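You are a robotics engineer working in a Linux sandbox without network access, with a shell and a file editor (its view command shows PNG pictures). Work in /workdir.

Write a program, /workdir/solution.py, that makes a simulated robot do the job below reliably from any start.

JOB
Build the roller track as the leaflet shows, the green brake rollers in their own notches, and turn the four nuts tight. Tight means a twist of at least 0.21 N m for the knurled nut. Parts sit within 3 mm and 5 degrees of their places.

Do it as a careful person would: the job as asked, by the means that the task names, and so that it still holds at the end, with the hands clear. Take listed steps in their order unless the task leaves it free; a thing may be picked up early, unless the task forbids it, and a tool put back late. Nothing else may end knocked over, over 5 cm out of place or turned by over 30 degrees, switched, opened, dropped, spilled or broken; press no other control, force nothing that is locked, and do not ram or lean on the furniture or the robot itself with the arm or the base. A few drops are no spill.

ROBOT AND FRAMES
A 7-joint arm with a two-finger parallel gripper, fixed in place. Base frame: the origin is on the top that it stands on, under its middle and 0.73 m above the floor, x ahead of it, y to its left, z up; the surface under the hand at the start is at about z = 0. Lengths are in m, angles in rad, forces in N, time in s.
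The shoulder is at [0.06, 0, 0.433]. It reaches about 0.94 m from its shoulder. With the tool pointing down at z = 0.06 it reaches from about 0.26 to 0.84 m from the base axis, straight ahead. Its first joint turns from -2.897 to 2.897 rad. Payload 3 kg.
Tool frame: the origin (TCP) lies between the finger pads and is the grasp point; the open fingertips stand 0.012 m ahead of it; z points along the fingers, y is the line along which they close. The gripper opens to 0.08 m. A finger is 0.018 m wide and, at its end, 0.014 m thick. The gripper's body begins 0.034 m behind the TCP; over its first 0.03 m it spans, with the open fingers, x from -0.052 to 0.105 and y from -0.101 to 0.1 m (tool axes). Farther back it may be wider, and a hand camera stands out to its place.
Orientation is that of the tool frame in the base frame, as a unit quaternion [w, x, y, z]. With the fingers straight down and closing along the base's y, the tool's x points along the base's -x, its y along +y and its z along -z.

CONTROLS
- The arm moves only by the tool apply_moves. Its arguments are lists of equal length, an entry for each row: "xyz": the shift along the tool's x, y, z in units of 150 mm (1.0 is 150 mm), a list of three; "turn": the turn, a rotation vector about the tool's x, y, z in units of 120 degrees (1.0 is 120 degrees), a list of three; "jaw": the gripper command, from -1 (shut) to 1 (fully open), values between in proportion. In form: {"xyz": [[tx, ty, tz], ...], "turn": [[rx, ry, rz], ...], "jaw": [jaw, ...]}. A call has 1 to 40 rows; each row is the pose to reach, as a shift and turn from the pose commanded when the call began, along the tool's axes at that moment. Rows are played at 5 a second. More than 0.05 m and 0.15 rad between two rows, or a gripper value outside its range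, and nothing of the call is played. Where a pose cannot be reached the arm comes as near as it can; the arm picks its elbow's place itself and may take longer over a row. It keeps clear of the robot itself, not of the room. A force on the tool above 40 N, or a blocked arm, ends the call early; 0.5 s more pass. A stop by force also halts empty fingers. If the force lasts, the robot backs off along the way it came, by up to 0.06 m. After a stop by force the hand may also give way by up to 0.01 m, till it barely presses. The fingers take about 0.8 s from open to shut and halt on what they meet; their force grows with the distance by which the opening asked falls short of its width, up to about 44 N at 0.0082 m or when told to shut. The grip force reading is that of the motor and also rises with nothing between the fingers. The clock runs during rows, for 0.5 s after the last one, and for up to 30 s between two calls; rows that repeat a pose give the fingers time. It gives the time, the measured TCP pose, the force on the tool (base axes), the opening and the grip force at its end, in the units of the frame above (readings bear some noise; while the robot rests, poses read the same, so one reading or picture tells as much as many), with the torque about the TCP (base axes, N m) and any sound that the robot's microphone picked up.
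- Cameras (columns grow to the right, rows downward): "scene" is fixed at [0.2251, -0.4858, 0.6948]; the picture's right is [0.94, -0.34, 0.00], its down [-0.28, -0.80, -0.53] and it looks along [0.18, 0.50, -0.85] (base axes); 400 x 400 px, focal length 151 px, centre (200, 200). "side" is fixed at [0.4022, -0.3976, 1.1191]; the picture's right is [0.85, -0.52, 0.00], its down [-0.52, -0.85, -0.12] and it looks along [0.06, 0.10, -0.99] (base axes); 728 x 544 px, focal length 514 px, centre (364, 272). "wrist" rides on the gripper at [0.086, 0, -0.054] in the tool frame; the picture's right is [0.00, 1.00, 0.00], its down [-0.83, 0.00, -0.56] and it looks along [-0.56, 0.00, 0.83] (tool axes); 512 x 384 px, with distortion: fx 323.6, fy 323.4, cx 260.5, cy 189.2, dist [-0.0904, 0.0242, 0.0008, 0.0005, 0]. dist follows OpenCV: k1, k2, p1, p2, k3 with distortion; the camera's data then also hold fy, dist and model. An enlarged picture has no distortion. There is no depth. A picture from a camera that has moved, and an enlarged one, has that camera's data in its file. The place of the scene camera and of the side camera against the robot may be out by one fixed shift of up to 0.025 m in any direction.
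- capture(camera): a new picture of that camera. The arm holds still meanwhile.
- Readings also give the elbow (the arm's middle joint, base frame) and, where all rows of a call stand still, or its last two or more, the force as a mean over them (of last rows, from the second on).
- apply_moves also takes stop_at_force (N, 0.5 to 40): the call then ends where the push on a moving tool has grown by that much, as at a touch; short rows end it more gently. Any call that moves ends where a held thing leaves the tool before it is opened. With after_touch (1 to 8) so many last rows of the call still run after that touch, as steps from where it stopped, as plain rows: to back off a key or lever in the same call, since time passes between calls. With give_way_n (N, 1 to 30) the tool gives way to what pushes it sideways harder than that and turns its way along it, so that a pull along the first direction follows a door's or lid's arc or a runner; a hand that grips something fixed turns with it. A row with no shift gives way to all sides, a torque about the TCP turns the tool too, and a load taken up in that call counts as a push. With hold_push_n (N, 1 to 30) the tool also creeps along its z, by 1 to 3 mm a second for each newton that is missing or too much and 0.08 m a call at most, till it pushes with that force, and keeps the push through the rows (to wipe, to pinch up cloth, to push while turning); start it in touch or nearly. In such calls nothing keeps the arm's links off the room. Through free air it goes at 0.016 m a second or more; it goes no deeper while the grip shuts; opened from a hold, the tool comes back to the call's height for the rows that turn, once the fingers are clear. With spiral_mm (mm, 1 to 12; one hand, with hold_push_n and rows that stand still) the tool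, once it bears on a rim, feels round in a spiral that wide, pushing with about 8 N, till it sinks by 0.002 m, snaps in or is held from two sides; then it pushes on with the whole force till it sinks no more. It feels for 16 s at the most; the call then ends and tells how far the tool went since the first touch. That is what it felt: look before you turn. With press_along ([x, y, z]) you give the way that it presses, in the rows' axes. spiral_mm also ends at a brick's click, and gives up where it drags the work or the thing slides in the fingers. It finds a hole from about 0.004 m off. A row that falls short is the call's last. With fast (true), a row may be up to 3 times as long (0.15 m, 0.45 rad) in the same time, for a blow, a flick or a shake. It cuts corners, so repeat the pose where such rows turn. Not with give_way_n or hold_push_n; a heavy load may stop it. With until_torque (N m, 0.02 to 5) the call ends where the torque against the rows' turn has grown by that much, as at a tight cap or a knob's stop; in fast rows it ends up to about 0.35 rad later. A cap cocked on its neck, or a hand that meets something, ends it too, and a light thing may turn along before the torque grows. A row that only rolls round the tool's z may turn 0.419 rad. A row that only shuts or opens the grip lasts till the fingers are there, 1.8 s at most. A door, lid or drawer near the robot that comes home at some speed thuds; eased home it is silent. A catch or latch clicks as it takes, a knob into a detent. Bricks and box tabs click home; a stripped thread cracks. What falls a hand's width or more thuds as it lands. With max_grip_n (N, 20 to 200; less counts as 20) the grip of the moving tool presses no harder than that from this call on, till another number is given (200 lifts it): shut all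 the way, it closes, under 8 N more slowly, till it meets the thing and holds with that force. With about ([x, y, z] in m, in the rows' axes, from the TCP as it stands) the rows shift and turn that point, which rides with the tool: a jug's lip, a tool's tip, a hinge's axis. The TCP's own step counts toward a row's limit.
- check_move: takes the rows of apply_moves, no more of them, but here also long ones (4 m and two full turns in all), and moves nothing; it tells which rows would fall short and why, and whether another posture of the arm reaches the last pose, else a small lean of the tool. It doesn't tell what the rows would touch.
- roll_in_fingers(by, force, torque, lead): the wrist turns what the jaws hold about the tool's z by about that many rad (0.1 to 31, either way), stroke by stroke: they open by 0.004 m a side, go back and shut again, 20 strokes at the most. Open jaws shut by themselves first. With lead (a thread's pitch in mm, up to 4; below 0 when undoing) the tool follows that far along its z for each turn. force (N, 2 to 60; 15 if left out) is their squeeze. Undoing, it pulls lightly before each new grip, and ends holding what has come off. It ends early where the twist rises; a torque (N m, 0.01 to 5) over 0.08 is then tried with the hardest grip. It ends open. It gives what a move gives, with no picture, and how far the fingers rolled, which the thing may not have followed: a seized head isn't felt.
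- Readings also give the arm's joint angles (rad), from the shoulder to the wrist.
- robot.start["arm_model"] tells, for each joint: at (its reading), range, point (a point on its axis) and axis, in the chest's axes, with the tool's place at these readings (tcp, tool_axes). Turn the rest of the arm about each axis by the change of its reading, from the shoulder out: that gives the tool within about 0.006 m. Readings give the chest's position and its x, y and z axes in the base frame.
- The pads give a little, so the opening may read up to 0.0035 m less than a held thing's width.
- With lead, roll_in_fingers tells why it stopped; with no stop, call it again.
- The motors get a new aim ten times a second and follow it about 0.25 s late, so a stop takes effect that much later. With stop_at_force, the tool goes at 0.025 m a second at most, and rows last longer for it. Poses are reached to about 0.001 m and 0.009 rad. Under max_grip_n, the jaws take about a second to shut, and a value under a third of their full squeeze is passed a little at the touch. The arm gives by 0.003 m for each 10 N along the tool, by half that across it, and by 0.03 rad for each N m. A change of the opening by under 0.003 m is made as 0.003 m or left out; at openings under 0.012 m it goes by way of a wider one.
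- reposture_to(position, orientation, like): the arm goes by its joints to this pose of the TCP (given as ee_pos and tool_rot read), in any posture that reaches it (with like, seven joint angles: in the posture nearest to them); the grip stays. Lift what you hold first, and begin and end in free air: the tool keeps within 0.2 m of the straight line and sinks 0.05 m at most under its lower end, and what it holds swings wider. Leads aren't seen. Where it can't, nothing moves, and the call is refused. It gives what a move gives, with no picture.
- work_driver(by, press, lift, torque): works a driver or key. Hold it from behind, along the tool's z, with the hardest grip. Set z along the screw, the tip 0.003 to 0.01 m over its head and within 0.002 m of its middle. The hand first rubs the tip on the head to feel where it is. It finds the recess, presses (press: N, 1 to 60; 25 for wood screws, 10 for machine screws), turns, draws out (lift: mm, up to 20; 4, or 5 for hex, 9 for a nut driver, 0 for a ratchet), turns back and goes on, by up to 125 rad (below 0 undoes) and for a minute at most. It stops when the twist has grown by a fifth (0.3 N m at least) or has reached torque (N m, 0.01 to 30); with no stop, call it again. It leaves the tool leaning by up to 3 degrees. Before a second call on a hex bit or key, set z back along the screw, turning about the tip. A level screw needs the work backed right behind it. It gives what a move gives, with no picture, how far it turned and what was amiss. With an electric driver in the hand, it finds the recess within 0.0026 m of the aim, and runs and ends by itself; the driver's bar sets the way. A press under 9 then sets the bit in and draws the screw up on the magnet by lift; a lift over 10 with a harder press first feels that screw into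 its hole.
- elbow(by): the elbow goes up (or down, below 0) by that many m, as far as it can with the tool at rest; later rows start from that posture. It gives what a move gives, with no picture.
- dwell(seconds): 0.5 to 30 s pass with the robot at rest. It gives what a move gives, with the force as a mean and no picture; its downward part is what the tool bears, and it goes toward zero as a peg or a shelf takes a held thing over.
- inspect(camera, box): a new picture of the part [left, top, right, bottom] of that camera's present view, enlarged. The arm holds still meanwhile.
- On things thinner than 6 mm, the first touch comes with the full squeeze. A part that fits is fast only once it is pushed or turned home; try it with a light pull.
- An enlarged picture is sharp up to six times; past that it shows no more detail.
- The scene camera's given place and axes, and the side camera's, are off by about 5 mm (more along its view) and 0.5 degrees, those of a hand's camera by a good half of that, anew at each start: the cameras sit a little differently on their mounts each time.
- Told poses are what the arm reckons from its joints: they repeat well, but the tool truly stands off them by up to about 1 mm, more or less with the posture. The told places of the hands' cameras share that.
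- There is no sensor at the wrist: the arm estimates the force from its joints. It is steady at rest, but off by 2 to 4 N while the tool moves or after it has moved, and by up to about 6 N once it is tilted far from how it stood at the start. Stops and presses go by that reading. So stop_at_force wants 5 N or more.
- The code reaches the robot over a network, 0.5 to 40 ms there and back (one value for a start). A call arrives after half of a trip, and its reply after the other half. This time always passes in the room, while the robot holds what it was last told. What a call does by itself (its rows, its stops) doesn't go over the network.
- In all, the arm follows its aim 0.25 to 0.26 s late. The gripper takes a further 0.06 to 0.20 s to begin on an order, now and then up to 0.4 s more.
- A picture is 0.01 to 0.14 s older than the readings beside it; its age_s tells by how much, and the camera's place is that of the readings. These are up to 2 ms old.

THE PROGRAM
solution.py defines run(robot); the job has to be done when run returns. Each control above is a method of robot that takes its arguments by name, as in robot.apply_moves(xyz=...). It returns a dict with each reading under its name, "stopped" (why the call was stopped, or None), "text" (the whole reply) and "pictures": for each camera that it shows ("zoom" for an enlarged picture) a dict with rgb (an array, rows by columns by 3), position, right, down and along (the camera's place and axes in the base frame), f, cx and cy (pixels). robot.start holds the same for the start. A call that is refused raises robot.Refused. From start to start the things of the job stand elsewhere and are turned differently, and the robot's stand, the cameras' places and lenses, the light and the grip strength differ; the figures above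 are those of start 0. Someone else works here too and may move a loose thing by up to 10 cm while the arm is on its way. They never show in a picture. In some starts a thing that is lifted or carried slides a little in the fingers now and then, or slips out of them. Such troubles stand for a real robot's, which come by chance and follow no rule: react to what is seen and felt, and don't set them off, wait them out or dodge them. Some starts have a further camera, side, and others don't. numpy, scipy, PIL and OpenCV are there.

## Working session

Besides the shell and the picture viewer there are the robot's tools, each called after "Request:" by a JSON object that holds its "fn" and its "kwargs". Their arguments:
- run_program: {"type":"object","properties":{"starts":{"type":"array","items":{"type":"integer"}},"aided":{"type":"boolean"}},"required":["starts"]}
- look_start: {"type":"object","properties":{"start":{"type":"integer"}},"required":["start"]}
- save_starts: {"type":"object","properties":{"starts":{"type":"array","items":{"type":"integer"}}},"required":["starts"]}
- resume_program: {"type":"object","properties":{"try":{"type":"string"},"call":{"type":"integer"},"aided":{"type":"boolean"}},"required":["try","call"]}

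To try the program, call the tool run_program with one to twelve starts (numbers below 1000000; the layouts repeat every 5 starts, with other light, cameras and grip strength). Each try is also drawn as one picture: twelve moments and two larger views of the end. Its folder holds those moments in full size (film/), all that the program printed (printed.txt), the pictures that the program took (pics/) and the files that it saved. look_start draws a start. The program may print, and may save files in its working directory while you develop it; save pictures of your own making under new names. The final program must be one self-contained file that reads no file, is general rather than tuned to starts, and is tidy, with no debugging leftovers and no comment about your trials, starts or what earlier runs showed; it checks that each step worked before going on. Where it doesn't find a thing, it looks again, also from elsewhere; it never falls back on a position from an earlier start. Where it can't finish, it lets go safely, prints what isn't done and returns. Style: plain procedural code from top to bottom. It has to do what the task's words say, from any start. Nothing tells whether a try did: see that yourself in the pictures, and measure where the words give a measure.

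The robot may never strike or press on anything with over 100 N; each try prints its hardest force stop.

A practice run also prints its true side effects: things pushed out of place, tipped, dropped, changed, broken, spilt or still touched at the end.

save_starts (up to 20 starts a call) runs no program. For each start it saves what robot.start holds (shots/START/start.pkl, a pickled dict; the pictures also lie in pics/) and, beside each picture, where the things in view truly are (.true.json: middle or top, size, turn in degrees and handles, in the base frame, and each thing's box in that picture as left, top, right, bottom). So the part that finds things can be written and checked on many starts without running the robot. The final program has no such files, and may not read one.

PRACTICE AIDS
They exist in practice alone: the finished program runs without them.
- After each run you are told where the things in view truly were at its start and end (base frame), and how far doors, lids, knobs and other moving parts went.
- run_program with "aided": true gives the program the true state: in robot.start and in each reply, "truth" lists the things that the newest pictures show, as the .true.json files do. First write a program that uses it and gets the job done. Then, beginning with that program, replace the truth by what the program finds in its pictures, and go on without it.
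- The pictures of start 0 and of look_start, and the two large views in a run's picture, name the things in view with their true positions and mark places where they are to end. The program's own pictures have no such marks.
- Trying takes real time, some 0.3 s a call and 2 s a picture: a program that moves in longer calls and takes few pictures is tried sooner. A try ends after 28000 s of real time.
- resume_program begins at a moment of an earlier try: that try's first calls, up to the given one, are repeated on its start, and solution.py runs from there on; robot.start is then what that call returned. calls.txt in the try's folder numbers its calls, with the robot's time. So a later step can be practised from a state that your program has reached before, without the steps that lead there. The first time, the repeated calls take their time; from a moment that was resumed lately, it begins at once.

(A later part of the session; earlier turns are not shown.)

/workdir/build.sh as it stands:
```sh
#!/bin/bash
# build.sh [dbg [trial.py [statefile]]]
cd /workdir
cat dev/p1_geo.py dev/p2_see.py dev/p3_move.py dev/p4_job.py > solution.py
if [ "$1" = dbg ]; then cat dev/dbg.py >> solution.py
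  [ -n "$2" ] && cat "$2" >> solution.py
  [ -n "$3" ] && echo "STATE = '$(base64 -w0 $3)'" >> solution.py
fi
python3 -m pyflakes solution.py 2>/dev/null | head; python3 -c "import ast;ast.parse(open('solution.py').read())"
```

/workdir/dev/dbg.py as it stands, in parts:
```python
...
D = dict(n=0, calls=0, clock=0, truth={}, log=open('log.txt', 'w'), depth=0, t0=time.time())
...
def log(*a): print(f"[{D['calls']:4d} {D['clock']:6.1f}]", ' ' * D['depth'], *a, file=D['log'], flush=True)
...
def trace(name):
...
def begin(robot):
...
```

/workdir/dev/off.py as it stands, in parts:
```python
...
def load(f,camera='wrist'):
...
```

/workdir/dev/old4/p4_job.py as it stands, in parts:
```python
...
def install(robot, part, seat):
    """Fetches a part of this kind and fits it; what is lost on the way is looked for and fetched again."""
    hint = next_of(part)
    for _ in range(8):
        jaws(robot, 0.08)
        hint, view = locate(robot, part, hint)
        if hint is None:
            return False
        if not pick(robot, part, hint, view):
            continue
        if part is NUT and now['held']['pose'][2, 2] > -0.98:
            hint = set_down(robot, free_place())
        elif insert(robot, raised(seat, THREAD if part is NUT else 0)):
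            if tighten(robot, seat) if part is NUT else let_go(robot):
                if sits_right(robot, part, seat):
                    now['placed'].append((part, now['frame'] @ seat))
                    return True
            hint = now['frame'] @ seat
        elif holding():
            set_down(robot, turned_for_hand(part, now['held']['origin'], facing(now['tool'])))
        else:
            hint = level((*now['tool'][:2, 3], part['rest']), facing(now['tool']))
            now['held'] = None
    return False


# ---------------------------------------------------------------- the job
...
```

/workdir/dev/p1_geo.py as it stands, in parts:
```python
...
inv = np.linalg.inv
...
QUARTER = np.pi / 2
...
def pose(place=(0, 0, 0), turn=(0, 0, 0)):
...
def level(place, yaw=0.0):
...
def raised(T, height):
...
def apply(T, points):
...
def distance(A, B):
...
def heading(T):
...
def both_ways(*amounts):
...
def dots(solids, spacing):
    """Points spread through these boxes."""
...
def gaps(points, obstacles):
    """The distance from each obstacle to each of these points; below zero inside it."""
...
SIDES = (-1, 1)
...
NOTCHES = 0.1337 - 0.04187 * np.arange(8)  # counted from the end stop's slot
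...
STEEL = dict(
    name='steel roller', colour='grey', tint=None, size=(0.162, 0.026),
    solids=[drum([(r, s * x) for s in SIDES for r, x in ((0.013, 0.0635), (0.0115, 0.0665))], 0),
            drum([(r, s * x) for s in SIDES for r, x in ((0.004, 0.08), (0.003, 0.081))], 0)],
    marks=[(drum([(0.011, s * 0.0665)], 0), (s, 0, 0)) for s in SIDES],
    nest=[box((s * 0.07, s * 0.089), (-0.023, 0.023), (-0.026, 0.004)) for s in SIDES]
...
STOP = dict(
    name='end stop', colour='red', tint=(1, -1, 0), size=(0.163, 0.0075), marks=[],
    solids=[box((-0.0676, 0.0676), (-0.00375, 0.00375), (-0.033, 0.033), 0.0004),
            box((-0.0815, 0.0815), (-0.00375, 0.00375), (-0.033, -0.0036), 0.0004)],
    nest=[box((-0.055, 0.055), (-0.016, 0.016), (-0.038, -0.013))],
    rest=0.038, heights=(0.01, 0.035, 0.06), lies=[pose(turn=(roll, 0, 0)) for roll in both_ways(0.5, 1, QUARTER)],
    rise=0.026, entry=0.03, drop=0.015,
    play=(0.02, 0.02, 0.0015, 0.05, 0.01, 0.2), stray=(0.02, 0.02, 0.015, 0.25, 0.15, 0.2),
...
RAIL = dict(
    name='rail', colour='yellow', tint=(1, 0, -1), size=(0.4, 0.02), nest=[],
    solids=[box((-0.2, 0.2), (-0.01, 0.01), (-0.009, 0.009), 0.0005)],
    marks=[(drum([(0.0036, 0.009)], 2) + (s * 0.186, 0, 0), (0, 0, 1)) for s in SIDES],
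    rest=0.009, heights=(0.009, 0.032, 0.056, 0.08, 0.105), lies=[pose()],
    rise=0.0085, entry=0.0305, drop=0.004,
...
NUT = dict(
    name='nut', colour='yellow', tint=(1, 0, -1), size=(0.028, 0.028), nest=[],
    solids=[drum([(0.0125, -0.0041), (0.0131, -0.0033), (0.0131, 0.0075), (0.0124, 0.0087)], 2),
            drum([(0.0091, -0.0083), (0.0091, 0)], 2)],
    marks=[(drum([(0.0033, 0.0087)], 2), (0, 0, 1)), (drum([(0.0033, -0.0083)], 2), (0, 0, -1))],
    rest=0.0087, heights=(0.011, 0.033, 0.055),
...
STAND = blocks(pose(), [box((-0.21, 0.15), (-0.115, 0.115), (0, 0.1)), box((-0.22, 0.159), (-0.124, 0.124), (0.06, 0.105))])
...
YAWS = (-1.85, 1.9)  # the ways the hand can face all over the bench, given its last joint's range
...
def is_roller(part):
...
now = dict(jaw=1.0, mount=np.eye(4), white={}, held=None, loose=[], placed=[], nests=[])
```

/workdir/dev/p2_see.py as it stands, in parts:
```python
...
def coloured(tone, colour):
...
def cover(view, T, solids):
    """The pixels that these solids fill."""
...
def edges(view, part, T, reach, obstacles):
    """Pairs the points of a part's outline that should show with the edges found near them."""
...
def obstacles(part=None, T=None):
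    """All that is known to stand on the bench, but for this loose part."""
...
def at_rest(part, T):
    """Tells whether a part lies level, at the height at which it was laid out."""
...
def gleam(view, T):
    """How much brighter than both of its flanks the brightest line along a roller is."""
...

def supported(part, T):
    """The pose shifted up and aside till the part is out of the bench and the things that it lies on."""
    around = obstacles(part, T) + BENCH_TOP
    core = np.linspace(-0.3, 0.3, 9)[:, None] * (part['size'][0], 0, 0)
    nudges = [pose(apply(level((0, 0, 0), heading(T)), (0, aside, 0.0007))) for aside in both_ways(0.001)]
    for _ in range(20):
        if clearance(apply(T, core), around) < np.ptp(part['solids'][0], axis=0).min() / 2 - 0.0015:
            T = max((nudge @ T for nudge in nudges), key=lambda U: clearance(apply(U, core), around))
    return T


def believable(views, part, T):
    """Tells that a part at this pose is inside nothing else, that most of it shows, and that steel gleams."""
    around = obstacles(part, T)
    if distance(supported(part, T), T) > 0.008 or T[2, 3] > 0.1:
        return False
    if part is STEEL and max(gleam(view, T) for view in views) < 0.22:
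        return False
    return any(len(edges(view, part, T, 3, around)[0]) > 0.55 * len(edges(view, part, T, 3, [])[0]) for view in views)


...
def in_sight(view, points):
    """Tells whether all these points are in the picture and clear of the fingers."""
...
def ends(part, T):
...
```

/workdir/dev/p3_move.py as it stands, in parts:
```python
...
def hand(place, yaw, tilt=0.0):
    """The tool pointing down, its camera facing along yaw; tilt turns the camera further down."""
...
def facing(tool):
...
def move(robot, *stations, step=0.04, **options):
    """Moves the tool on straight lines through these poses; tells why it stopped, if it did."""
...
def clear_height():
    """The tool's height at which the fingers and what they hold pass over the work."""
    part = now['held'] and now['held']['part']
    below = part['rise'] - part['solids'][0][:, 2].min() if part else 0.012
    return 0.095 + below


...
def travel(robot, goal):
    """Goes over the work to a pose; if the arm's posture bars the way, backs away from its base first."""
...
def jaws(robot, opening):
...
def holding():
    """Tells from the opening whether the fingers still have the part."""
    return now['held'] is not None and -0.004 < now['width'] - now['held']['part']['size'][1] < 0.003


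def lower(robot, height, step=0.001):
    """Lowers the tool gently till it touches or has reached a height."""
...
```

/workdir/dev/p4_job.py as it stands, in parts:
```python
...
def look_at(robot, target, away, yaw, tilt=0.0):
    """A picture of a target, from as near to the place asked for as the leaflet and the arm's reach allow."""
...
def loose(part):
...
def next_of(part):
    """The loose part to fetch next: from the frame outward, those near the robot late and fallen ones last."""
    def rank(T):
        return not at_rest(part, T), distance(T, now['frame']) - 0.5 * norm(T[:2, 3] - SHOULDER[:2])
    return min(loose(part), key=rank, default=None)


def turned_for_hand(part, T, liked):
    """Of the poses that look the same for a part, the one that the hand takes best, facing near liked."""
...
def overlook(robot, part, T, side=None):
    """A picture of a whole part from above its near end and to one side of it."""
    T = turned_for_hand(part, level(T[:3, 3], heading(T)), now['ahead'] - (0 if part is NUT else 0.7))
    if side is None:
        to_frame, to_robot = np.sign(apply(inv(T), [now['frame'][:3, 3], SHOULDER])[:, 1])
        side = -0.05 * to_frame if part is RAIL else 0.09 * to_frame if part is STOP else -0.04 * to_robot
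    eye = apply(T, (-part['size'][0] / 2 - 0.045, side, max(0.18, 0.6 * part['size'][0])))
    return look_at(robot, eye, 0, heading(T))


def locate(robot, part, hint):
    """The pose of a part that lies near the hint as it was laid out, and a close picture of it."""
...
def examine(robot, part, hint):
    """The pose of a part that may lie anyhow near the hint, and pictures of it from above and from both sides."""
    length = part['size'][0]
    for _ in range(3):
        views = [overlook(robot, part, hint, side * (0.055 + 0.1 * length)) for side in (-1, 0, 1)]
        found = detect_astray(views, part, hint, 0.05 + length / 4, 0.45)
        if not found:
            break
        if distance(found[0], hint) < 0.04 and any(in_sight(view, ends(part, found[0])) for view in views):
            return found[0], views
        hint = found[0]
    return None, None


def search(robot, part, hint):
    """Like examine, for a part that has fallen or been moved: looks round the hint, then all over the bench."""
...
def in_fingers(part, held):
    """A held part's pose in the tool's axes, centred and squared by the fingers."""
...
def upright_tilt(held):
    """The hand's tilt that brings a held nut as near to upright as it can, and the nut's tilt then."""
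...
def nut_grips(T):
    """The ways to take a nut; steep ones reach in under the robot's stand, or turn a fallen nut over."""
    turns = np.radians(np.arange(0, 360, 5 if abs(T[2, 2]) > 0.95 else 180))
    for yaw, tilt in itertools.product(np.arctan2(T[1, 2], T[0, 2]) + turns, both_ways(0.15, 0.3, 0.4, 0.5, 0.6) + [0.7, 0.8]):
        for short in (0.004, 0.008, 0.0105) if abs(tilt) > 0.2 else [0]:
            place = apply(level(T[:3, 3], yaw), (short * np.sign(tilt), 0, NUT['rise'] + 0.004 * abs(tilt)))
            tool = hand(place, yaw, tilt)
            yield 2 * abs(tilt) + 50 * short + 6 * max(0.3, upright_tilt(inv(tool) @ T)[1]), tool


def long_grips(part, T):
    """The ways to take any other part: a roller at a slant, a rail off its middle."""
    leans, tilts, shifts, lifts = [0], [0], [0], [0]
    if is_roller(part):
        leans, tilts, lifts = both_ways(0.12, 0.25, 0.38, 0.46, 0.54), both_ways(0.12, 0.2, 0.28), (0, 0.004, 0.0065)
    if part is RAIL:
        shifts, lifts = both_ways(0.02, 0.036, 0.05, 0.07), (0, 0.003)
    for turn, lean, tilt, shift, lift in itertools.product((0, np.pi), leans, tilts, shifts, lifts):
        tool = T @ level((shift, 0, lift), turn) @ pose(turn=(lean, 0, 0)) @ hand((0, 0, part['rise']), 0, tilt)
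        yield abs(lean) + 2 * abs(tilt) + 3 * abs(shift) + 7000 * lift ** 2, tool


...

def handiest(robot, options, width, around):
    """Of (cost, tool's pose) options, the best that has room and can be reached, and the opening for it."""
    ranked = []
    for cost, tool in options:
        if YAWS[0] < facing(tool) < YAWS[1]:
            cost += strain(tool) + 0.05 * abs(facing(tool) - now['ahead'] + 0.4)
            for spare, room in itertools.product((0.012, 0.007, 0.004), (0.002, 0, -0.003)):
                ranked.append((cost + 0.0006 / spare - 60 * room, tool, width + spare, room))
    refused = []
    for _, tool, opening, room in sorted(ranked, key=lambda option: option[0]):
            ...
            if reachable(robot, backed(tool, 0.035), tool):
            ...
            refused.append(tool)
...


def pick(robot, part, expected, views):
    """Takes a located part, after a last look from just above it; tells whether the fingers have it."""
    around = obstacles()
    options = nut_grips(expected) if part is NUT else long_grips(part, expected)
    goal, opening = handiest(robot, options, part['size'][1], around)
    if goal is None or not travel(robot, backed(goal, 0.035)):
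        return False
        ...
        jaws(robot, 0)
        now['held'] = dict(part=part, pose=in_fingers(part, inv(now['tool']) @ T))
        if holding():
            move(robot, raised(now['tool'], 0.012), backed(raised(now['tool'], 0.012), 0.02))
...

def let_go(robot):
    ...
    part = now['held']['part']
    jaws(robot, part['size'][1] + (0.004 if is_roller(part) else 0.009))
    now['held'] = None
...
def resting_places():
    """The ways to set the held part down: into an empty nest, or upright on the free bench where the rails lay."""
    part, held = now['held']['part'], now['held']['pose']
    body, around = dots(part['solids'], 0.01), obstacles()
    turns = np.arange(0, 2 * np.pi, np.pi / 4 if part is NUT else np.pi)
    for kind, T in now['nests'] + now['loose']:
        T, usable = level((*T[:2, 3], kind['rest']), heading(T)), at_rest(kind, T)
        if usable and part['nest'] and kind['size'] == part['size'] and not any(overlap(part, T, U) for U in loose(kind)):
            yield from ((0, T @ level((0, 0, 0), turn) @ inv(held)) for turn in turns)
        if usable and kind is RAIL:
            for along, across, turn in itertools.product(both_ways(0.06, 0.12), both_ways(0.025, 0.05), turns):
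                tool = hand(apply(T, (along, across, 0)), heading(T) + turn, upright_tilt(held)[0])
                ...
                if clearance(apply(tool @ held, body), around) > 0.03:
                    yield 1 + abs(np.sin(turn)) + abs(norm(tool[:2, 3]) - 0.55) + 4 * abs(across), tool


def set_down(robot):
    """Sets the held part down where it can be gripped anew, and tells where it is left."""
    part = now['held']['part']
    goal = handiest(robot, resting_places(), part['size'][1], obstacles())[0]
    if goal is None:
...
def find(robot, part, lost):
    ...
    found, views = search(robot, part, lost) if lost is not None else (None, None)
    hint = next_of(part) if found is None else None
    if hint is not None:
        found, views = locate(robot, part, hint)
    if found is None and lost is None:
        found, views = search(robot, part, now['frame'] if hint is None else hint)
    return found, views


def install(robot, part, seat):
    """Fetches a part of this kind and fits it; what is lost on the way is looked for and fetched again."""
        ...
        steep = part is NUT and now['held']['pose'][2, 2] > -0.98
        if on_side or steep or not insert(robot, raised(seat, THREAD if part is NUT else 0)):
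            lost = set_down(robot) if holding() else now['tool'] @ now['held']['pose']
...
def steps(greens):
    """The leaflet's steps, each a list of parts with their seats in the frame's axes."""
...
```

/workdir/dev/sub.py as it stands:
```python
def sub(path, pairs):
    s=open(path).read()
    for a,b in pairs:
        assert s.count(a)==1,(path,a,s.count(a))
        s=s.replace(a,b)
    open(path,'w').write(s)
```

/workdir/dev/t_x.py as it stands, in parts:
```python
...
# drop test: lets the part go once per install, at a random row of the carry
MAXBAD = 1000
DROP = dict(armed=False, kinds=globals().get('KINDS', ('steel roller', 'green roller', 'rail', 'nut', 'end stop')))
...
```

```bash
cd /workdir/dev; mkdir -p old8; cp p?_*.py old8/; cat > e.py <<'EOF'
from sub import sub
sub('p2_see.py', [
('''def supported(part, T):''', '''def painted(view, part, T):
    """The share of a part's place in the picture that has its colour."""
    inside = cover(view, T, part['solids']) > 0
    return (coloured(view['tone'], part['colour']) & inside).sum() / (inside.sum() + 1)


def supported(part, T):'''),
('''    """Tells that a part at this pose is inside nothing else, that most of it shows, and that steel gleams."""''',
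 '''    """Tells that a part at this pose is inside nothing else, that most of it shows, and that it has its finish."""'''),
('''    if part is STEEL and max(gleam(view, T) for view in views) < 0.22:
        return False
''', '''    if not any(gleam(view, T) > 0.22 if part is STEEL else painted(view, part, T) > 0.4 for view in views):
        return False
'''),
])
sub('p1_geo.py', [
('''heights=(0.01, 0.035, 0.06), lies=[pose(turn=(roll, 0, 0)) for roll in both_ways(0.5, 1, QUARTER)],
    rise=0.026,''', '''heights=(0.01, 0.035, 0.06),
    lies=[pose(turn=(roll, 0, 0)) for roll in both_ways(0.5, 1, QUARTER, 2.1)], rise=0.026,'''),
])
sub('p3_move.py', [
('''    return now['held'] is not None and -0.004 < now['width'] - now['held']['part']['size'][1] < 0.003''',
'''    part = now['held'] and now['held']['part']
    return bool(part) and -0.004 < now['width'] - part['size'][1] < (0.062 if part is STOP else 0.003)'''),
])
sub('p4_job.py', [
('''    T = turned_for_hand(part, level(T[:3, 3], heading(T)), now['ahead'] - (0 if part is NUT else 0.7))
''', '''    liked = now['ahead'] - (0 if part is NUT else 0.7)
    T = level(T[:3, 3], liked if part is NUT else liked + (heading(T) - liked + QUARTER) % np.pi - QUARTER)
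'''),
('''    return look_at(robot, eye, 0, heading(T))''', '''    return look_at(robot, eye, 0, np.clip(heading(T), *YAWS))'''),
('''        if distance(found[0], hint) < 0.04 and any(in_sight(view, ends(part, found[0])) for view in views):
''', '''        end_shows = any(in_sight(view, end[None]) for view in views for end in ends(part, found[0]))
        if distance(found[0], hint) < 0.04 and end_shows:
'''),
('''            yield 2 * abs(tilt) + 50 * short + 6 * max(0.3, upright_tilt(inv(tool) @ T)[1]), tool
''', '''            yield 2 * abs(tilt) + 50 * short + 6 * max(0.3, upright_tilt(inv(tool) @ T)[1]), tool, NUT['size'][1]


def stop_grips(T):
    """The ways to take the end stop: by its faces, which the closing fingers turn square, or else by its edges."""
    for turn, tilt in itertools.product((0, np.pi), both_ways(0.15, 0.3)):
        for lean in both_ways(0.2, 0.4, 0.55, 0.7, 0.8, 0.9):
            top = T @ level((0, 0, 0.0235), turn) @ pose(turn=(lean, 0, 0))
            tool = top @ hand((0, 0, 0.012 - 0.0095 * np.cos(lean)), 0, tilt)
            yield abs(lean) + 2 * abs(tilt) + 2 * (1 + tool[2, 2]), tool, STOP['size'][1] + 0.02 * abs(np.sin(lean))
        for shift in both_ways(0.02, 0.04):
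            flat = T @ level((shift, 0, 0), turn) @ pose(turn=(QUARTER, 0, 0))
            for face in (flat, flat @ pose(turn=(0, np.pi, 0))):
                yield 3 + 2 * abs(tilt) + 3 * abs(shift), face @ hand((0, 0, 0.0093), 0, tilt), 0.066
'''),
('''    """The ways to take any other part: a roller at a slant, a rail off its middle."""
    leans, tilts, shifts, lifts = [0], [0], [0], [0]
    if is_roller(part):
        leans, tilts, lifts = both_ways(0.12, 0.25, 0.38, 0.46, 0.54), both_ways(0.12, 0.2, 0.28), (0, 0.004, 0.0065)
    if part is RAIL:
        shifts, lifts = both_ways(0.02, 0.036, 0.05, 0.07), (0, 0.003)
''', '''    """The ways to take a rail, also off its middle, or a roller, also at a slant."""
    leans, tilts, shifts, lifts = [0], [0], both_ways(0.02, 0.036, 0.05, 0.07), (0, 0.003)
    if is_roller(part):
        leans, tilts = both_ways(0.12, 0.25, 0.38, 0.46, 0.54), both_ways(0.12, 0.2, 0.28)
        shifts, lifts = [0], (0, 0.004, 0.0065)
'''),
('''7000 * lift ** 2, tool
''', '''7000 * lift ** 2, tool, part['size'][1]
'''),
('''def handiest(robot, options, width, around):
    """Of (cost, tool's pose) options, the best that has room and can be reached, and the opening for it."""
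    ranked = []
    for cost, tool in options:
        if YAWS[0] < facing(tool) < YAWS[1]:
''', '''def handiest(robot, options, around):
    """Of (cost, tool's pose, width) options, the best that has room and can be reached, and the opening for it."""
    ranked = []
    for cost, tool, width in options:
        if YAWS[0] < facing(tool) < YAWS[1] and tool[2, 2] < -0.6:
'''),
('''def pick(robot, part, expected, views):''', '''def drag_clear(robot, part, T):
    """Presses the shut fingers on a part that cannot be gripped, and drags it a little toward open ground."""
    body, around = apply(T, dots(part['solids'], 0.01)), obstacles()
    top = T[:3, 3] + (0, 0, np.ptp(part['solids'][0], axis=0).min() / 2 + 0.012)
    turns = np.arange(0, 2 * np.pi, np.pi / 8)
    options = [(abs(tilt), hand(top, heading(T) + turn, tilt), 0) for turn in turns for tilt in both_ways(0.3, 0.6)]
    goal = handiest(robot, options, around)[0]
    ways = [apply(level((0, 0, 0), heading(T) + turn), (0.03, 0, 0)) for turn in turns]
    way = max(ways, key=lambda way: sum(np.minimum(gaps(body + way * k, around + STAND).min(0), 0.02).mean() for k in (0.5, 1)))
    if goal is not None and travel(robot, raised(goal, 0.035)):
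        jaws(robot, 0)
        lower(robot, goal[2, 3] - 0.006, step=0.003)
        move(robot, pose(way) @ now['tool'], step=0.003, stop_at_force=25)
        move(robot, raised(now['tool'], 0.035), step=0.015)


def pick(robot, part, expected, views):'''),
('''    options = nut_grips(expected) if part is NUT else long_grips(part, expected)
    goal, opening = handiest(robot, options, part['size'][1], around)
    if goal is None or''', '''    options = nut_grips(expected) if part is NUT else stop_grips(expected) if part is STOP else long_grips(part, expected)
    goal, opening = handiest(robot, options, around)
    if goal is None and not (part['nest'] and at_rest(part, expected)):
        drag_clear(robot, part, expected)
    if goal is None or'''),
('''        now['held'] = dict(part=part, pose=in_fingers(part, inv(now['tool']) @ T))
''', '''        held = inv(now['tool']) @ T
        now['held'] = dict(part=part, pose=held if now['width'] > 0.05 else in_fingers(part, held))
'''),
('''    jaws(robot, part['size'][1] + (0.004''', '''    jaws(robot, max(part['size'][1], now['width']) + (0.004'''),
('''    """The ways to set the held part down: into an empty nest, or upright on the free bench where the rails lay."""
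    part, held = now['held']['part'], now['held']['pose']
''', '''    """The ways to set the held part down: into an empty nest, or upright on the free bench where the rails lay.

    The end stop, if held by its edges, is laid on the last two rollers, its top edge standing out for a finger.
    """
    part, held, width = now['held']['part'], now['held']['pose'], now['width']
    if width > 0.05:
        flat = now['frame'] @ level((NOTCHES[-1] + 0.009, 0, 0.053)) @ pose(turn=(0, -QUARTER, 0))
        yield from ((0, flat @ level((0, 0, 0), side * QUARTER) @ inv(held), width) for side in SIDES)
        return
'''),
('''T @ level((0, 0, 0), turn) @ inv(held)) for turn in turns)''', '''T @ level((0, 0, 0), turn) @ inv(held), width) for turn in turns)'''),
('''+ 4 * abs(across), tool
''', '''+ 4 * abs(across), tool, width
'''),
('''handiest(robot, resting_places(), part['size'][1], obstacles())[0]''', '''handiest(robot, resting_places(), obstacles())[0]'''),
('''    hint = next_of(part) if found is None else None
    if hint is not None:
        found, views = locate(robot, part, hint)
    if found is None and lost is None:
        found, views = search(robot, part, now['frame'] if hint is None else hint)
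    return found, views
''', '''    hint = now['frame']
    for _ in range(6):
        if found is None and loose(part):
            hint = next_of(part)
            found, views = locate(robot, part, hint)
    if found is None and lost is None:
        found, views = search(robot, part, hint)
    return found, views
'''),
('''    return min(loose(part), key=rank, default=None)''', '''    return min(loose(part), key=rank)'''),
('''        if on_side or steep or not insert''', '''        flat = part is STOP and now['width'] > 0.011
        if on_side or steep or flat or not insert'''),
])
EOF
python3 e.py; cd ..; ./build.sh; ls runs/042_start0/*.state runs/042_start1/*.state runs/041_start2/*.state runs/040_start2/*.state runs/043_start2/*.state; grep -n "install.*end stop" runs/04*/log.txt | cut -c1-140; head -5 runs/042_start1/calls.txt
```

```text
runs/041_start2/s0000.state
runs/041_start2/s0075.state
runs/041_start2/s0093.state
runs/041_start2/s0113.state
runs/041_start2/s0136.state
runs/042_start0/s0019.state
runs/042_start0/s0038.state
runs/042_start0/s0065.state
runs/042_start0/s0087.state
runs/042_start0/s0107.state
runs/042_start0/s0201.state
runs/042_start0/s0220.state
runs/042_start0/s0356.state
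runs/042_start1/s0019.state
runs/042_start1/s0038.state
runs/042_start1/s0064.state
runs/042_start1/s0084.state
runs/042_start1/s0103.state
runs/042_start1/s0178.state
runs/042_start1/s0199.state
runs/042_start1/s0217.state
runs/042_start1/s0235.state
runs/041_start2/log.txt:150:[ 136  455.8]  install (, end stop, [163.7, 0.0, 49.0, 90.0, 0.0, 0.0])
runs/042_start1/log.txt:323:[ 235  259.5]  install (, end stop, [163.7, 0.0, 49.0, 90.0, 0.0, 0.0])
runs/042_start2/log.txt:329:[ 239  267.7]  install (, end stop, [163.7, 0.0, 49.0, 90.0, 0.0, 0.0])
runs/042_start3/log.txt:332:[ 243  265.2]  install (, end stop, [163.7, 0.0, 49.0, 90.0, 0.0, 0.0])
runs/042_start4/log.txt:327:[ 239  261.1]  install (, end stop, [163.7, 0.0, 49.0, 90.0, 0.0, 0.0])
1 0.1 s inspect
2 3.8 s apply_moves
3 3.8 s inspect
4 8.4 s apply_moves
5 8.4 s inspectls: cannot access 'runs/040_start2/*.state': No such file or directory
ls: cannot access 'runs/043_start2/*.state': No such file or directory
```

```bash
cd /workdir; cat > dev/t_s.py <<'EOF'
# loop of stop drops; needs t_d.py before it
def trial(robot):
    begin(robot)
    DROP['rng'] = np.random.default_rng(int(time.time() * 1000) % 100000)
    part, seat = steps([1, 4])[0][-1]
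    for n in range(globals().get('N', 4)):
        DROP.update(armed=True, found=[], last=None)
        ok = install(robot, part, seat)
        log('RESULT', part['name'], ok, DROP['last'], len(DROP['found']), DROP['found'][:4])
        print(D['calls'], ok, DROP['last'], [f and f[:3] for f in DROP['found'][:4]])
        if not ok: break
        _, T = now['placed'].pop()
        view = overlook(robot, part, T)
        if not pick(robot, part, T, [view]): print('no repick'); break
        now['loose'].append((part, set_down(robot)))
for _n in ['drag_clear']: trace(_n)
EOF
(echo "N=4; MAXBAD=12"; sed 's/^MAXBAD = 1000//' dev/t_d.py; cat dev/t_s.py) > dev/t_x.py; ./build.sh dbg dev/t_x.py runs/042_start1/s0235.state; python3 - <<'EOF'
import pickle
s=pickle.load(open('/workdir/runs/042_start1/s0235.state','rb'))
print([(k[1],(T[:3,3]*1e3).round().tolist()) for k,T in s['loose']])
EOF
```

```text
[('end stop', [1066.0, -338.0, 38.0]), ('rail', [377.0, -414.0, 9.0]), ('rail', [644.0, -357.0, 9.0]), ('end stop', [-46.0, -249.0, 38.0]), ('nut', [-2.0, -150.0, 9.0]), ('nut', [68.0, -369.0, 9.0]), ('nut', [155.0, -348.0, 9.0]), ('nut', [21.0, -285.0, 9.0])]
```

Request:
{"fn": "resume_program", "kwargs": {"try": "042_start1", "call": 235, "aided": true}}

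```text
start 1: the program ran to its end; ended at 1033 s after 259 calls; force stops 0; side effects: none; picture: runs/044_start1/film.png
truly, at the start (base frame, m): steel roller middle [0.213, -0.208, 0.026], turned 0.0 degrees; steel roller middle [0.783, -0.208, 0.026], turned 0.0 degrees; steel roller middle [0.121, -0.208, 0.026], turned 0.0 degrees; green brake roller middle [0.829, -0.208, 0.026], turned 0.0 degrees; steel roller middle [0.737, -0.208, 0.026], turned 0.0 degrees; steel roller middle [0.075, -0.208, 0.026], turned 0.0 degrees; green brake roller middle [0.875, -0.208, 0.026], turned 0.0 degrees; steel roller middle [0.167, -0.208, 0.026], turned 0.0 degrees; end stop middle [-0.045, -0.25, 0.038], turned 0.0 degrees; guide rail middle [0.377, -0.415, 0.009], turned 1.0 degrees; guide rail middle [0.644, -0.357, 0.009], turned 5.0 degrees; knurled nut middle [0.155, -0.348, 0.009], turned -115.0 degrees; knurled nut middle [0.067, -0.37, 0.009], turned -63.0 degrees; knurled nut middle [0.021, -0.286, 0.009], turned -83.0 degrees; knurled nut middle [-0.002, -0.151, 0.009], turned -66.0 degrees; track leaflet middle [0.419, 0.027, 0.133], turned -5.0 degrees
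truly, at the end (base frame, m): steel roller middle [0.483, -0.205, 0.036], turned 0.0 degrees; steel roller middle [0.525, -0.204, 0.036], turned 0.0 degrees; steel roller middle [0.357, -0.207, 0.037], turned 0.0 degrees; green brake roller middle [0.568, -0.206, 0.036], turned 0.0 degrees; steel roller middle [0.61, -0.207, 0.036], turned 0.0 degrees; steel roller middle [0.315, -0.205, 0.036], turned 0.0 degrees; green brake roller middle [0.441, -0.206, 0.036], turned 0.0 degrees; steel roller middle [0.399, -0.204, 0.037], turned 0.0 degrees; end stop middle [0.365, -0.349, 0.004], turned 100.0 degrees; guide rail middle [0.377, -0.415, 0.009], turned 1.0 degrees; guide rail middle [0.645, -0.362, 0.009], turned 6.0 degrees; knurled nut middle [0.155, -0.348, 0.009], turned -115.0 degrees; knurled nut middle [0.067, -0.37, 0.009], turned -63.0 degrees; knurled nut middle [0.021, -0.286, 0.009], turned -83.0 degrees; knurled nut middle [-0.002, -0.151, 0.009], turned -66.0 degrees; track leaflet middle [0.419, 0.027, 0.133], turned -5.0 degrees
54 True (22, [-53, -272, 125]) [([-45, -250, 38], 0, 0), ([-45, -253, 38], 0, 0)]
259 False (88, [451, -357, 154]) [([406, -344, 4], -118, 90), ([401, -344, 4], 99, 90), ([400, -344, 4], 99, 90), ([398, -345, 4], 97, 90)]
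clock 1032.9 calls 259 views 64 real 1392 j5 (0.752, 180)
```

```bash
cd /workdir; ./lg 044 88 150 190 | grep -v "view " | head -90
```

```text
[ 88 414.9] . apply 3 [479.0,-336.6,154.4,45.6,0.1,-0.5] w 0.0 F [-0.1,0.1,0.9]
[ 88 414.9] TESTDROP 6 [451.6,-357.0,154.0,-141.5,-0.1,180.0]
[ 88 414.9] <- insert False
[ 89 416.4] . apply 1 [479.0,-336.6,154.4,45.6,0.1,-0.5] w 0.0799 F [-0.1,0.2,0.9]
[ 89 416.4] search (,end stop,[478.8,-337.1,128.9,45.6,0.1,-0.5])
[ 90 418.6] . apply 8 [479.4,-454.4,279.6,90.2,-0.2,0.1] w 0.0799 F [-0.1,0.0,1.9] q [-1.3,0.4,0.5,1.9,-0.3,0.8,-2.2] 
[ 91 418.6] detect_astray ((view19),end stop,[478.8,-337.1,35.0,0.0,0.0,0.0],1.5,0.35)
[ 91 418.6] <- detect_astray ([406.8,-342.8,4.6,9.5,1.6,-92.6])
[ 91 418.6] examine (,end stop,[406.8,-342.8,4.6,9.5,1.6,-92.6])
[ 92 424.7] . apply 13 [378.5,-420.0,130.5,9.3,-0.0,-0.0] w 0.0799 F [0.9,0.6,0.3] q [-1.1,0.5,0.2,2.3,-0.2,0.4,-0.9] 
[ 94 426.2] . apply 5 [366.7,-348.7,130.4,9.4,0.0,0.0] w 0.0799 F [-0.6,-1.2,0.6] q [-1.0,0.4,0.1,2.5,-0.2,0.3,-0.8] 
[ 96 427.8] . apply 5 [355.0,-279.7,131.1,9.5,0.0,-0.1] w 0.0799 F [0.2,-0.4,0.5] q [-0.9,0.3,0.1,2.7,-0.3,0.2,-0.7] 
[ 97 427.8] detect_astray ((view20,view21,view22),end stop,[406.8,-342.8,4.6,9.5,1.6,-92.6],0.09075,0.45)
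[ 97 427.8] <- detect_astray ([406.7,-343.8,4.2,8.8,-0.1,-90.5],[397.1,-350.4,27.8,11.3,10.8,-91.2])
[ 97 427.8] <- examine ([406.7,-343.8,4.2,8.8,-0.1,-90.5],(view20,view21,view22))
[ 97 427.8] <- search ([406.7,-343.8,4.2,8.8,-0.1,-90.5],(view20,view21,view22))
[ 97 427.8] FOUND ([406.7,-343.8,4.2,8.8,-0.1,-90.5],('end s',[406,-344,4],-118,90,[-1,0,0]))
[ 97 427.8] pick (,end stop,[406.7,-343.8,4.2,8.8,-0.1,-90.5],(view20,view21,view22))
[ 97 427.8] handiest False None
[ 97 427.8] drag_clear (,end stop,[406.7,-343.8,4.2,8.8,-0.1,-90.5])
[ 98 427.8] handiest [406.7,-343.8,20.0,76.3,0.0,0.0] 0.012
[ 99 461.0] . apply 12 [406.4,-343.6,54.9,76.6,-0.1,0.2] w 0.0799 F [-0.7,-0.4,-0.3] q [-1.1,0.7,0.2,2.3,-0.6,0.2,-1.6] 
[ 100 462.5] . apply 1 [406.2,-343.6,54.8,76.6,-0.2,0.1] w 0.0 F [-0.4,-0.5,-0.5]
[ 101 466.0] . apply 14 s9 [407.1,-343.7,20.2,76.6,-0.2,0.1] w 0.0 F [1.3,-0.1,1.7] q [-1.0,0.8,0.1,2.2,-0.7,0.2,-1.6] stopped in row 14: TOUCH
[ 102 468.7] . apply 11 s25 [377.3,-348.4,20.5,76.5,-0.2,0.1] w 0.0 F [0.3,0.0,1.4] q [-1.1,0.8,0.1,2.3,-0.7,0.1,-1.6] 
[ 103 469.8] . apply 3 [377.3,-348.2,55.6,76.5,-0.1,0.1] w 0.0 F [0.6,-0.5,0.1]
[ 103 469.8] <- drag_clear None
[ 103 469.8] <- pick False
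[ 104 471.1] . apply 1 [377.4,-348.3,55.4,76.5,-0.1,0.1] w 0.0801 F [0.5,-0.6,0.2]
[ 104 471.1] search (,end stop,[406.7,-343.8,4.2,8.8,-0.1,-90.5])
[ 105 473.5] . apply 9 [405.6,-461.1,279.8,89.8,-0.1,-0.2] w 0.0801 F [-0.1,0.1,0.5] q [-1.5,0.3,0.6,2.1,-0.3,0.8,-2.3] 
[ 106 474.9] . repos 0 {'position': [0.4056,-0.4611,0.2798],'orientation': [0.002,-0.706,0.708,-0.001],'like': [-0.912,np.float64(0.28110106014476594),0,2.107,-0.274,0.768,-2.309]} [405.9,-4
[ 107 474.9] detect_astray ((view23),end stop,[406.7,-343.8,35.0,0.0,0.0,0.0],1.5,0.35)
[ 107 474.9] <- detect_astray ([401.6,-343.8,4.6,8.4,-0.3,-92.2])
[ 107 474.9] examine (,end stop,[401.6,-343.8,4.6,8.4,-0.3,-92.2])
[ 108 481.2] . apply 13 [371.5,-420.3,130.5,8.0,0.0,-0.3] w 0.0801 F [0.5,0.6,0.4] q [-0.9,0.5,-0.1,2.3,0.1,0.3,-1.1] 
[ 110 482.8] . apply 5 [361.4,-350.4,131.2,8.5,0.1,0.2] w 0.0801 F [0.5,-1.6,1.1] q [-0.8,0.4,-0.1,2.5,0.1,0.3,-1.1] 
[ 112 484.3] . apply 5 [350.8,-279.3,130.5,8.5,0.0,0.0] w 0.0801 F [0.1,-1.1,1.6] q [-0.7,0.3,-0.0,2.7,0.1,0.1,-1.0] 
[ 113 484.3] detect_astray ((view24,view25,view26),end stop,[401.6,-343.8,4.6,8.4,-0.3,-92.2],0.09075,0.45)
[ 113 484.3] <- detect_astray ([401.9,-344.5,4.5,8.6,-0.1,-90.7])
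[ 113 484.3] <- examine ([401.9,-344.5,4.5,8.6,-0.1,-90.7],(view24,view25,view26))
[ 113 484.3] <- search ([401.9,-344.5,4.5,8.6,-0.1,-90.7],(view24,view25,view26))
[ 113 484.3] FOUND ([401.9,-344.5,4.5,8.6,-0.1,-90.7],('end s',[401,-344,4],99,90,[-1,1,0]))
[ 113 484.3] pick (,end stop,[401.9,-344.5,4.5,8.6,-0.1,-90.7],(view24,view25,view26))
[ 113 484.3] handiest False None
[ 113 484.3] drag_clear (,end stop,[401.9,-344.5,4.5,8.6,-0.1,-90.7])
[ 114 484.3] handiest [401.9,-344.5,20.2,76.1,0.0,0.0] 0.012
[ 115 517.4] . apply 12 [402.6,-344.8,54.7,76.6,0.2,-0.0] w 0.0801 F [0.0,0.2,0.1] q [-0.9,0.7,0.1,2.3,-0.4,0.2,-1.9] 
[ 116 518.7] . apply 1 [402.3,-344.6,54.7,76.6,0.2,-0.1] w 0.0 F [0.5,0.4,0.4]
[ 117 522.1] . apply 14 s9 [402.1,-344.5,20.3,76.6,0.2,-0.0] w 0.0 F [0.0,-0.8,3.2] q [-0.9,0.8,0.1,2.3,-0.4,0.1,-1.8] stopped in row 14: TOUCH
[ 118 524.6] . apply 10 s25 [372.5,-348.5,20.2,76.5,0.2,-0.1] w 0.0 F [1.0,1.0,-0.6] q [-0.9,0.8,0.0,2.3,-0.4,0.1,-1.9] 
[ 119 525.7] . apply 3 [372.2,-348.1,55.0,76.5,0.2,-0.1] w 0.0 F [0.5,-1.0,0.0]
[ 119 525.7] <- drag_clear None
[ 119 525.7] <- pick False
[ 120 527.3] . apply 1 [372.2,-348.2,54.8,76.5,0.2,-0.1] w 0.0796 F [0.5,-0.9,0.0]
[ 120 527.3] search (,end stop,[401.9,-344.5,4.5,8.6,-0.1,-90.7])
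[ 121 529.6] . apply 9 [402.0,-462.5,280.0,89.8,-0.2,-0.1] w 0.0796 F [0.6,0.2,1.3] q [-1.3,0.3,0.4,2.1,-0.2,0.8,-2.4] 
[ 122 529.6] detect_astray ((view27),end stop,[401.9,-344.5,35.0,0.0,0.0,0.0],1.5,0.35)
[ 122 529.6] <- detect_astray ([399.7,-342.9,4.6,7.6,-1.8,-92.0])
[ 122 529.6] examine (,end stop,[399.7,-342.9,4.6,7.6,-1.8,-92.0])
[ 123 536.9] . apply 13 [368.8,-419.8,130.2,7.5,-0.0,-0.0] w 0.0796 F [0.1,0.2,2.1] q [-1.0,0.5,0.0,2.3,-0.1,0.3,-1.0] 
[ 125 538.4] . apply 5 [358.6,-347.9,131.1,7.6,-0.1,-0.1] w 0.0796 F [-0.1,-0.4,1.9] q [-0.9,0.4,0.0,2.5,-0.1,0.2,-0.9] 
[ 127 540.0] . apply 5 [350.3,-277.4,130.3,8.1,0.3,0.0] w 0.0796 F [-0.5,-0.4,0.4] q [-0.8,0.3,0.0,2.7,-0.1,0.1,-0.8] 
[ 128 540.0] detect_astray ((view28,view29,view30),end stop,[399.7,-342.9,4.6,7.6,-1.8,-92.0],0.09075,0.45)
[ 128 540.0] <- detect_astray ([400.1,-344.3,4.5,8.8,-0.2,-90.8])
[ 128 540.0] <- examine ([400.1,-344.3,4.5,8.8,-0.2,-90.8],(view28,view29,view30))
[ 128 540.0] <- search ([400.1,-344.3,4.5,8.8,-0.2,-90.8],(view28,view29,view30))
[ 128 540.0] FOUND ([400.1,-344.3,4.5,8.8,-0.2,-90.8],('end s',[400,-344,4],99,90,[0,0,-1]))
[ 128 540.0] pick (,end stop,[400.1,-344.3,4.5,8.8,-0.2,-90.8],(view28,view29,view30))
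[ 128 540.0] handiest False None
[ 128 540.0] drag_clear (,end stop,[400.1,-344.3,4.5,8.8,-0.2,-90.8])
[ 129 540.0] handiest [400.1,-344.3,20.3,76.3,0.0,0.0] 0.012
[ 130 573.0] . apply 12 [400.1,-345.3,55.3,76.1,0.0,0.0] w 0.0796 F [0.0,-0.3,0.5] q [-1.0,0.7,0.1,2.3,-0.5,0.2,-1.7] 
[ 131 574.6] . apply 1 [399.9,-345.0,55.0,76.1,0.0,0.0] w 0.0 F [0.3,-0.2,0.3]
[ 132 578.0] . apply 14 s9 [400.8,-344.9,20.1,76.1,0.0,0.0] w 0.0 F [-0.2,-0.8,1.7] q [-1.0,0.8,0.1,2.3,-0.5,0.1,-1.7] stopped in row 14: TOUCH
[ 133 580.8] . apply 11 s25 [370.5,-349.3,20.5,76.1,0.0,0.0] w 0.0 F [0.8,-0.5,0.4] q [-1.0,0.8,0.1,2.3,-0.6,0.1,-1.7] 
[ 134 582.1] . apply 3 [370.7,-349.5,55.4,76.2,0.0,0.0] w 0.0 F [0.0,0.5,-0.7]
[ 134 582.1] <- drag_clear None
[ 134 582.1] <- pick False
[ 135 583.6] . apply 1 [370.7,-349.5,55.3,76.2,0.0,0.0] w 0.0801 F [-0.1,0.5,-0.7]
[ 135 583.6] locate (,end stop,[400.1,-344.3,4.5,8.8,-0.2,-90.8])
[ 136 586.5] . apply 12 [346.0,-261.5,130.6,8.6,-0.3,-0.1] w 0.0801 F [-0.4,-0.3,-0.2] q [-0.8,0.3,0.0,2.7,-0.1,0.1,-0.8] 
[ 137 586.5] stock (view31,(end stop)) 
[ 137 586.5] <- locate (None,None)
[ 137 586.5] search (,end stop,[400.1,-344.3,4.5,8.8,-0.2,-90.8])
[ 138 589.8] . apply 13 [400.8,-461.3,279.0,90.2,-0.1,0.1] w 0.0801 F [-0.2,0.5,0.0] q [-1.2,0.3,0.3,2.1,-0.1,0.7,-2.4] 
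[ 139 589.8] detect_astray ((view32),end stop,[400.1,-344.3,35.0,0.0,0.0,0.0],1.5,0.35)
[ 139 589.8] <- detect_astray ([398.5,-343.6,4.6,8.2,-0.5,-93.0])
[ 139 589.8] examine (,end stop,[398.5,-343.6,4.6,8.2,-0.5,-93.0])
[ 140 595.4] . apply 13 [368.7,-419.9,130.6,7.9,0.2,-0.2] w 0.0801 F [0.4,-0.6,1.3] q [-0.9,0.5,0.0,2.3,-0.0,0.3,-1.1] 
```

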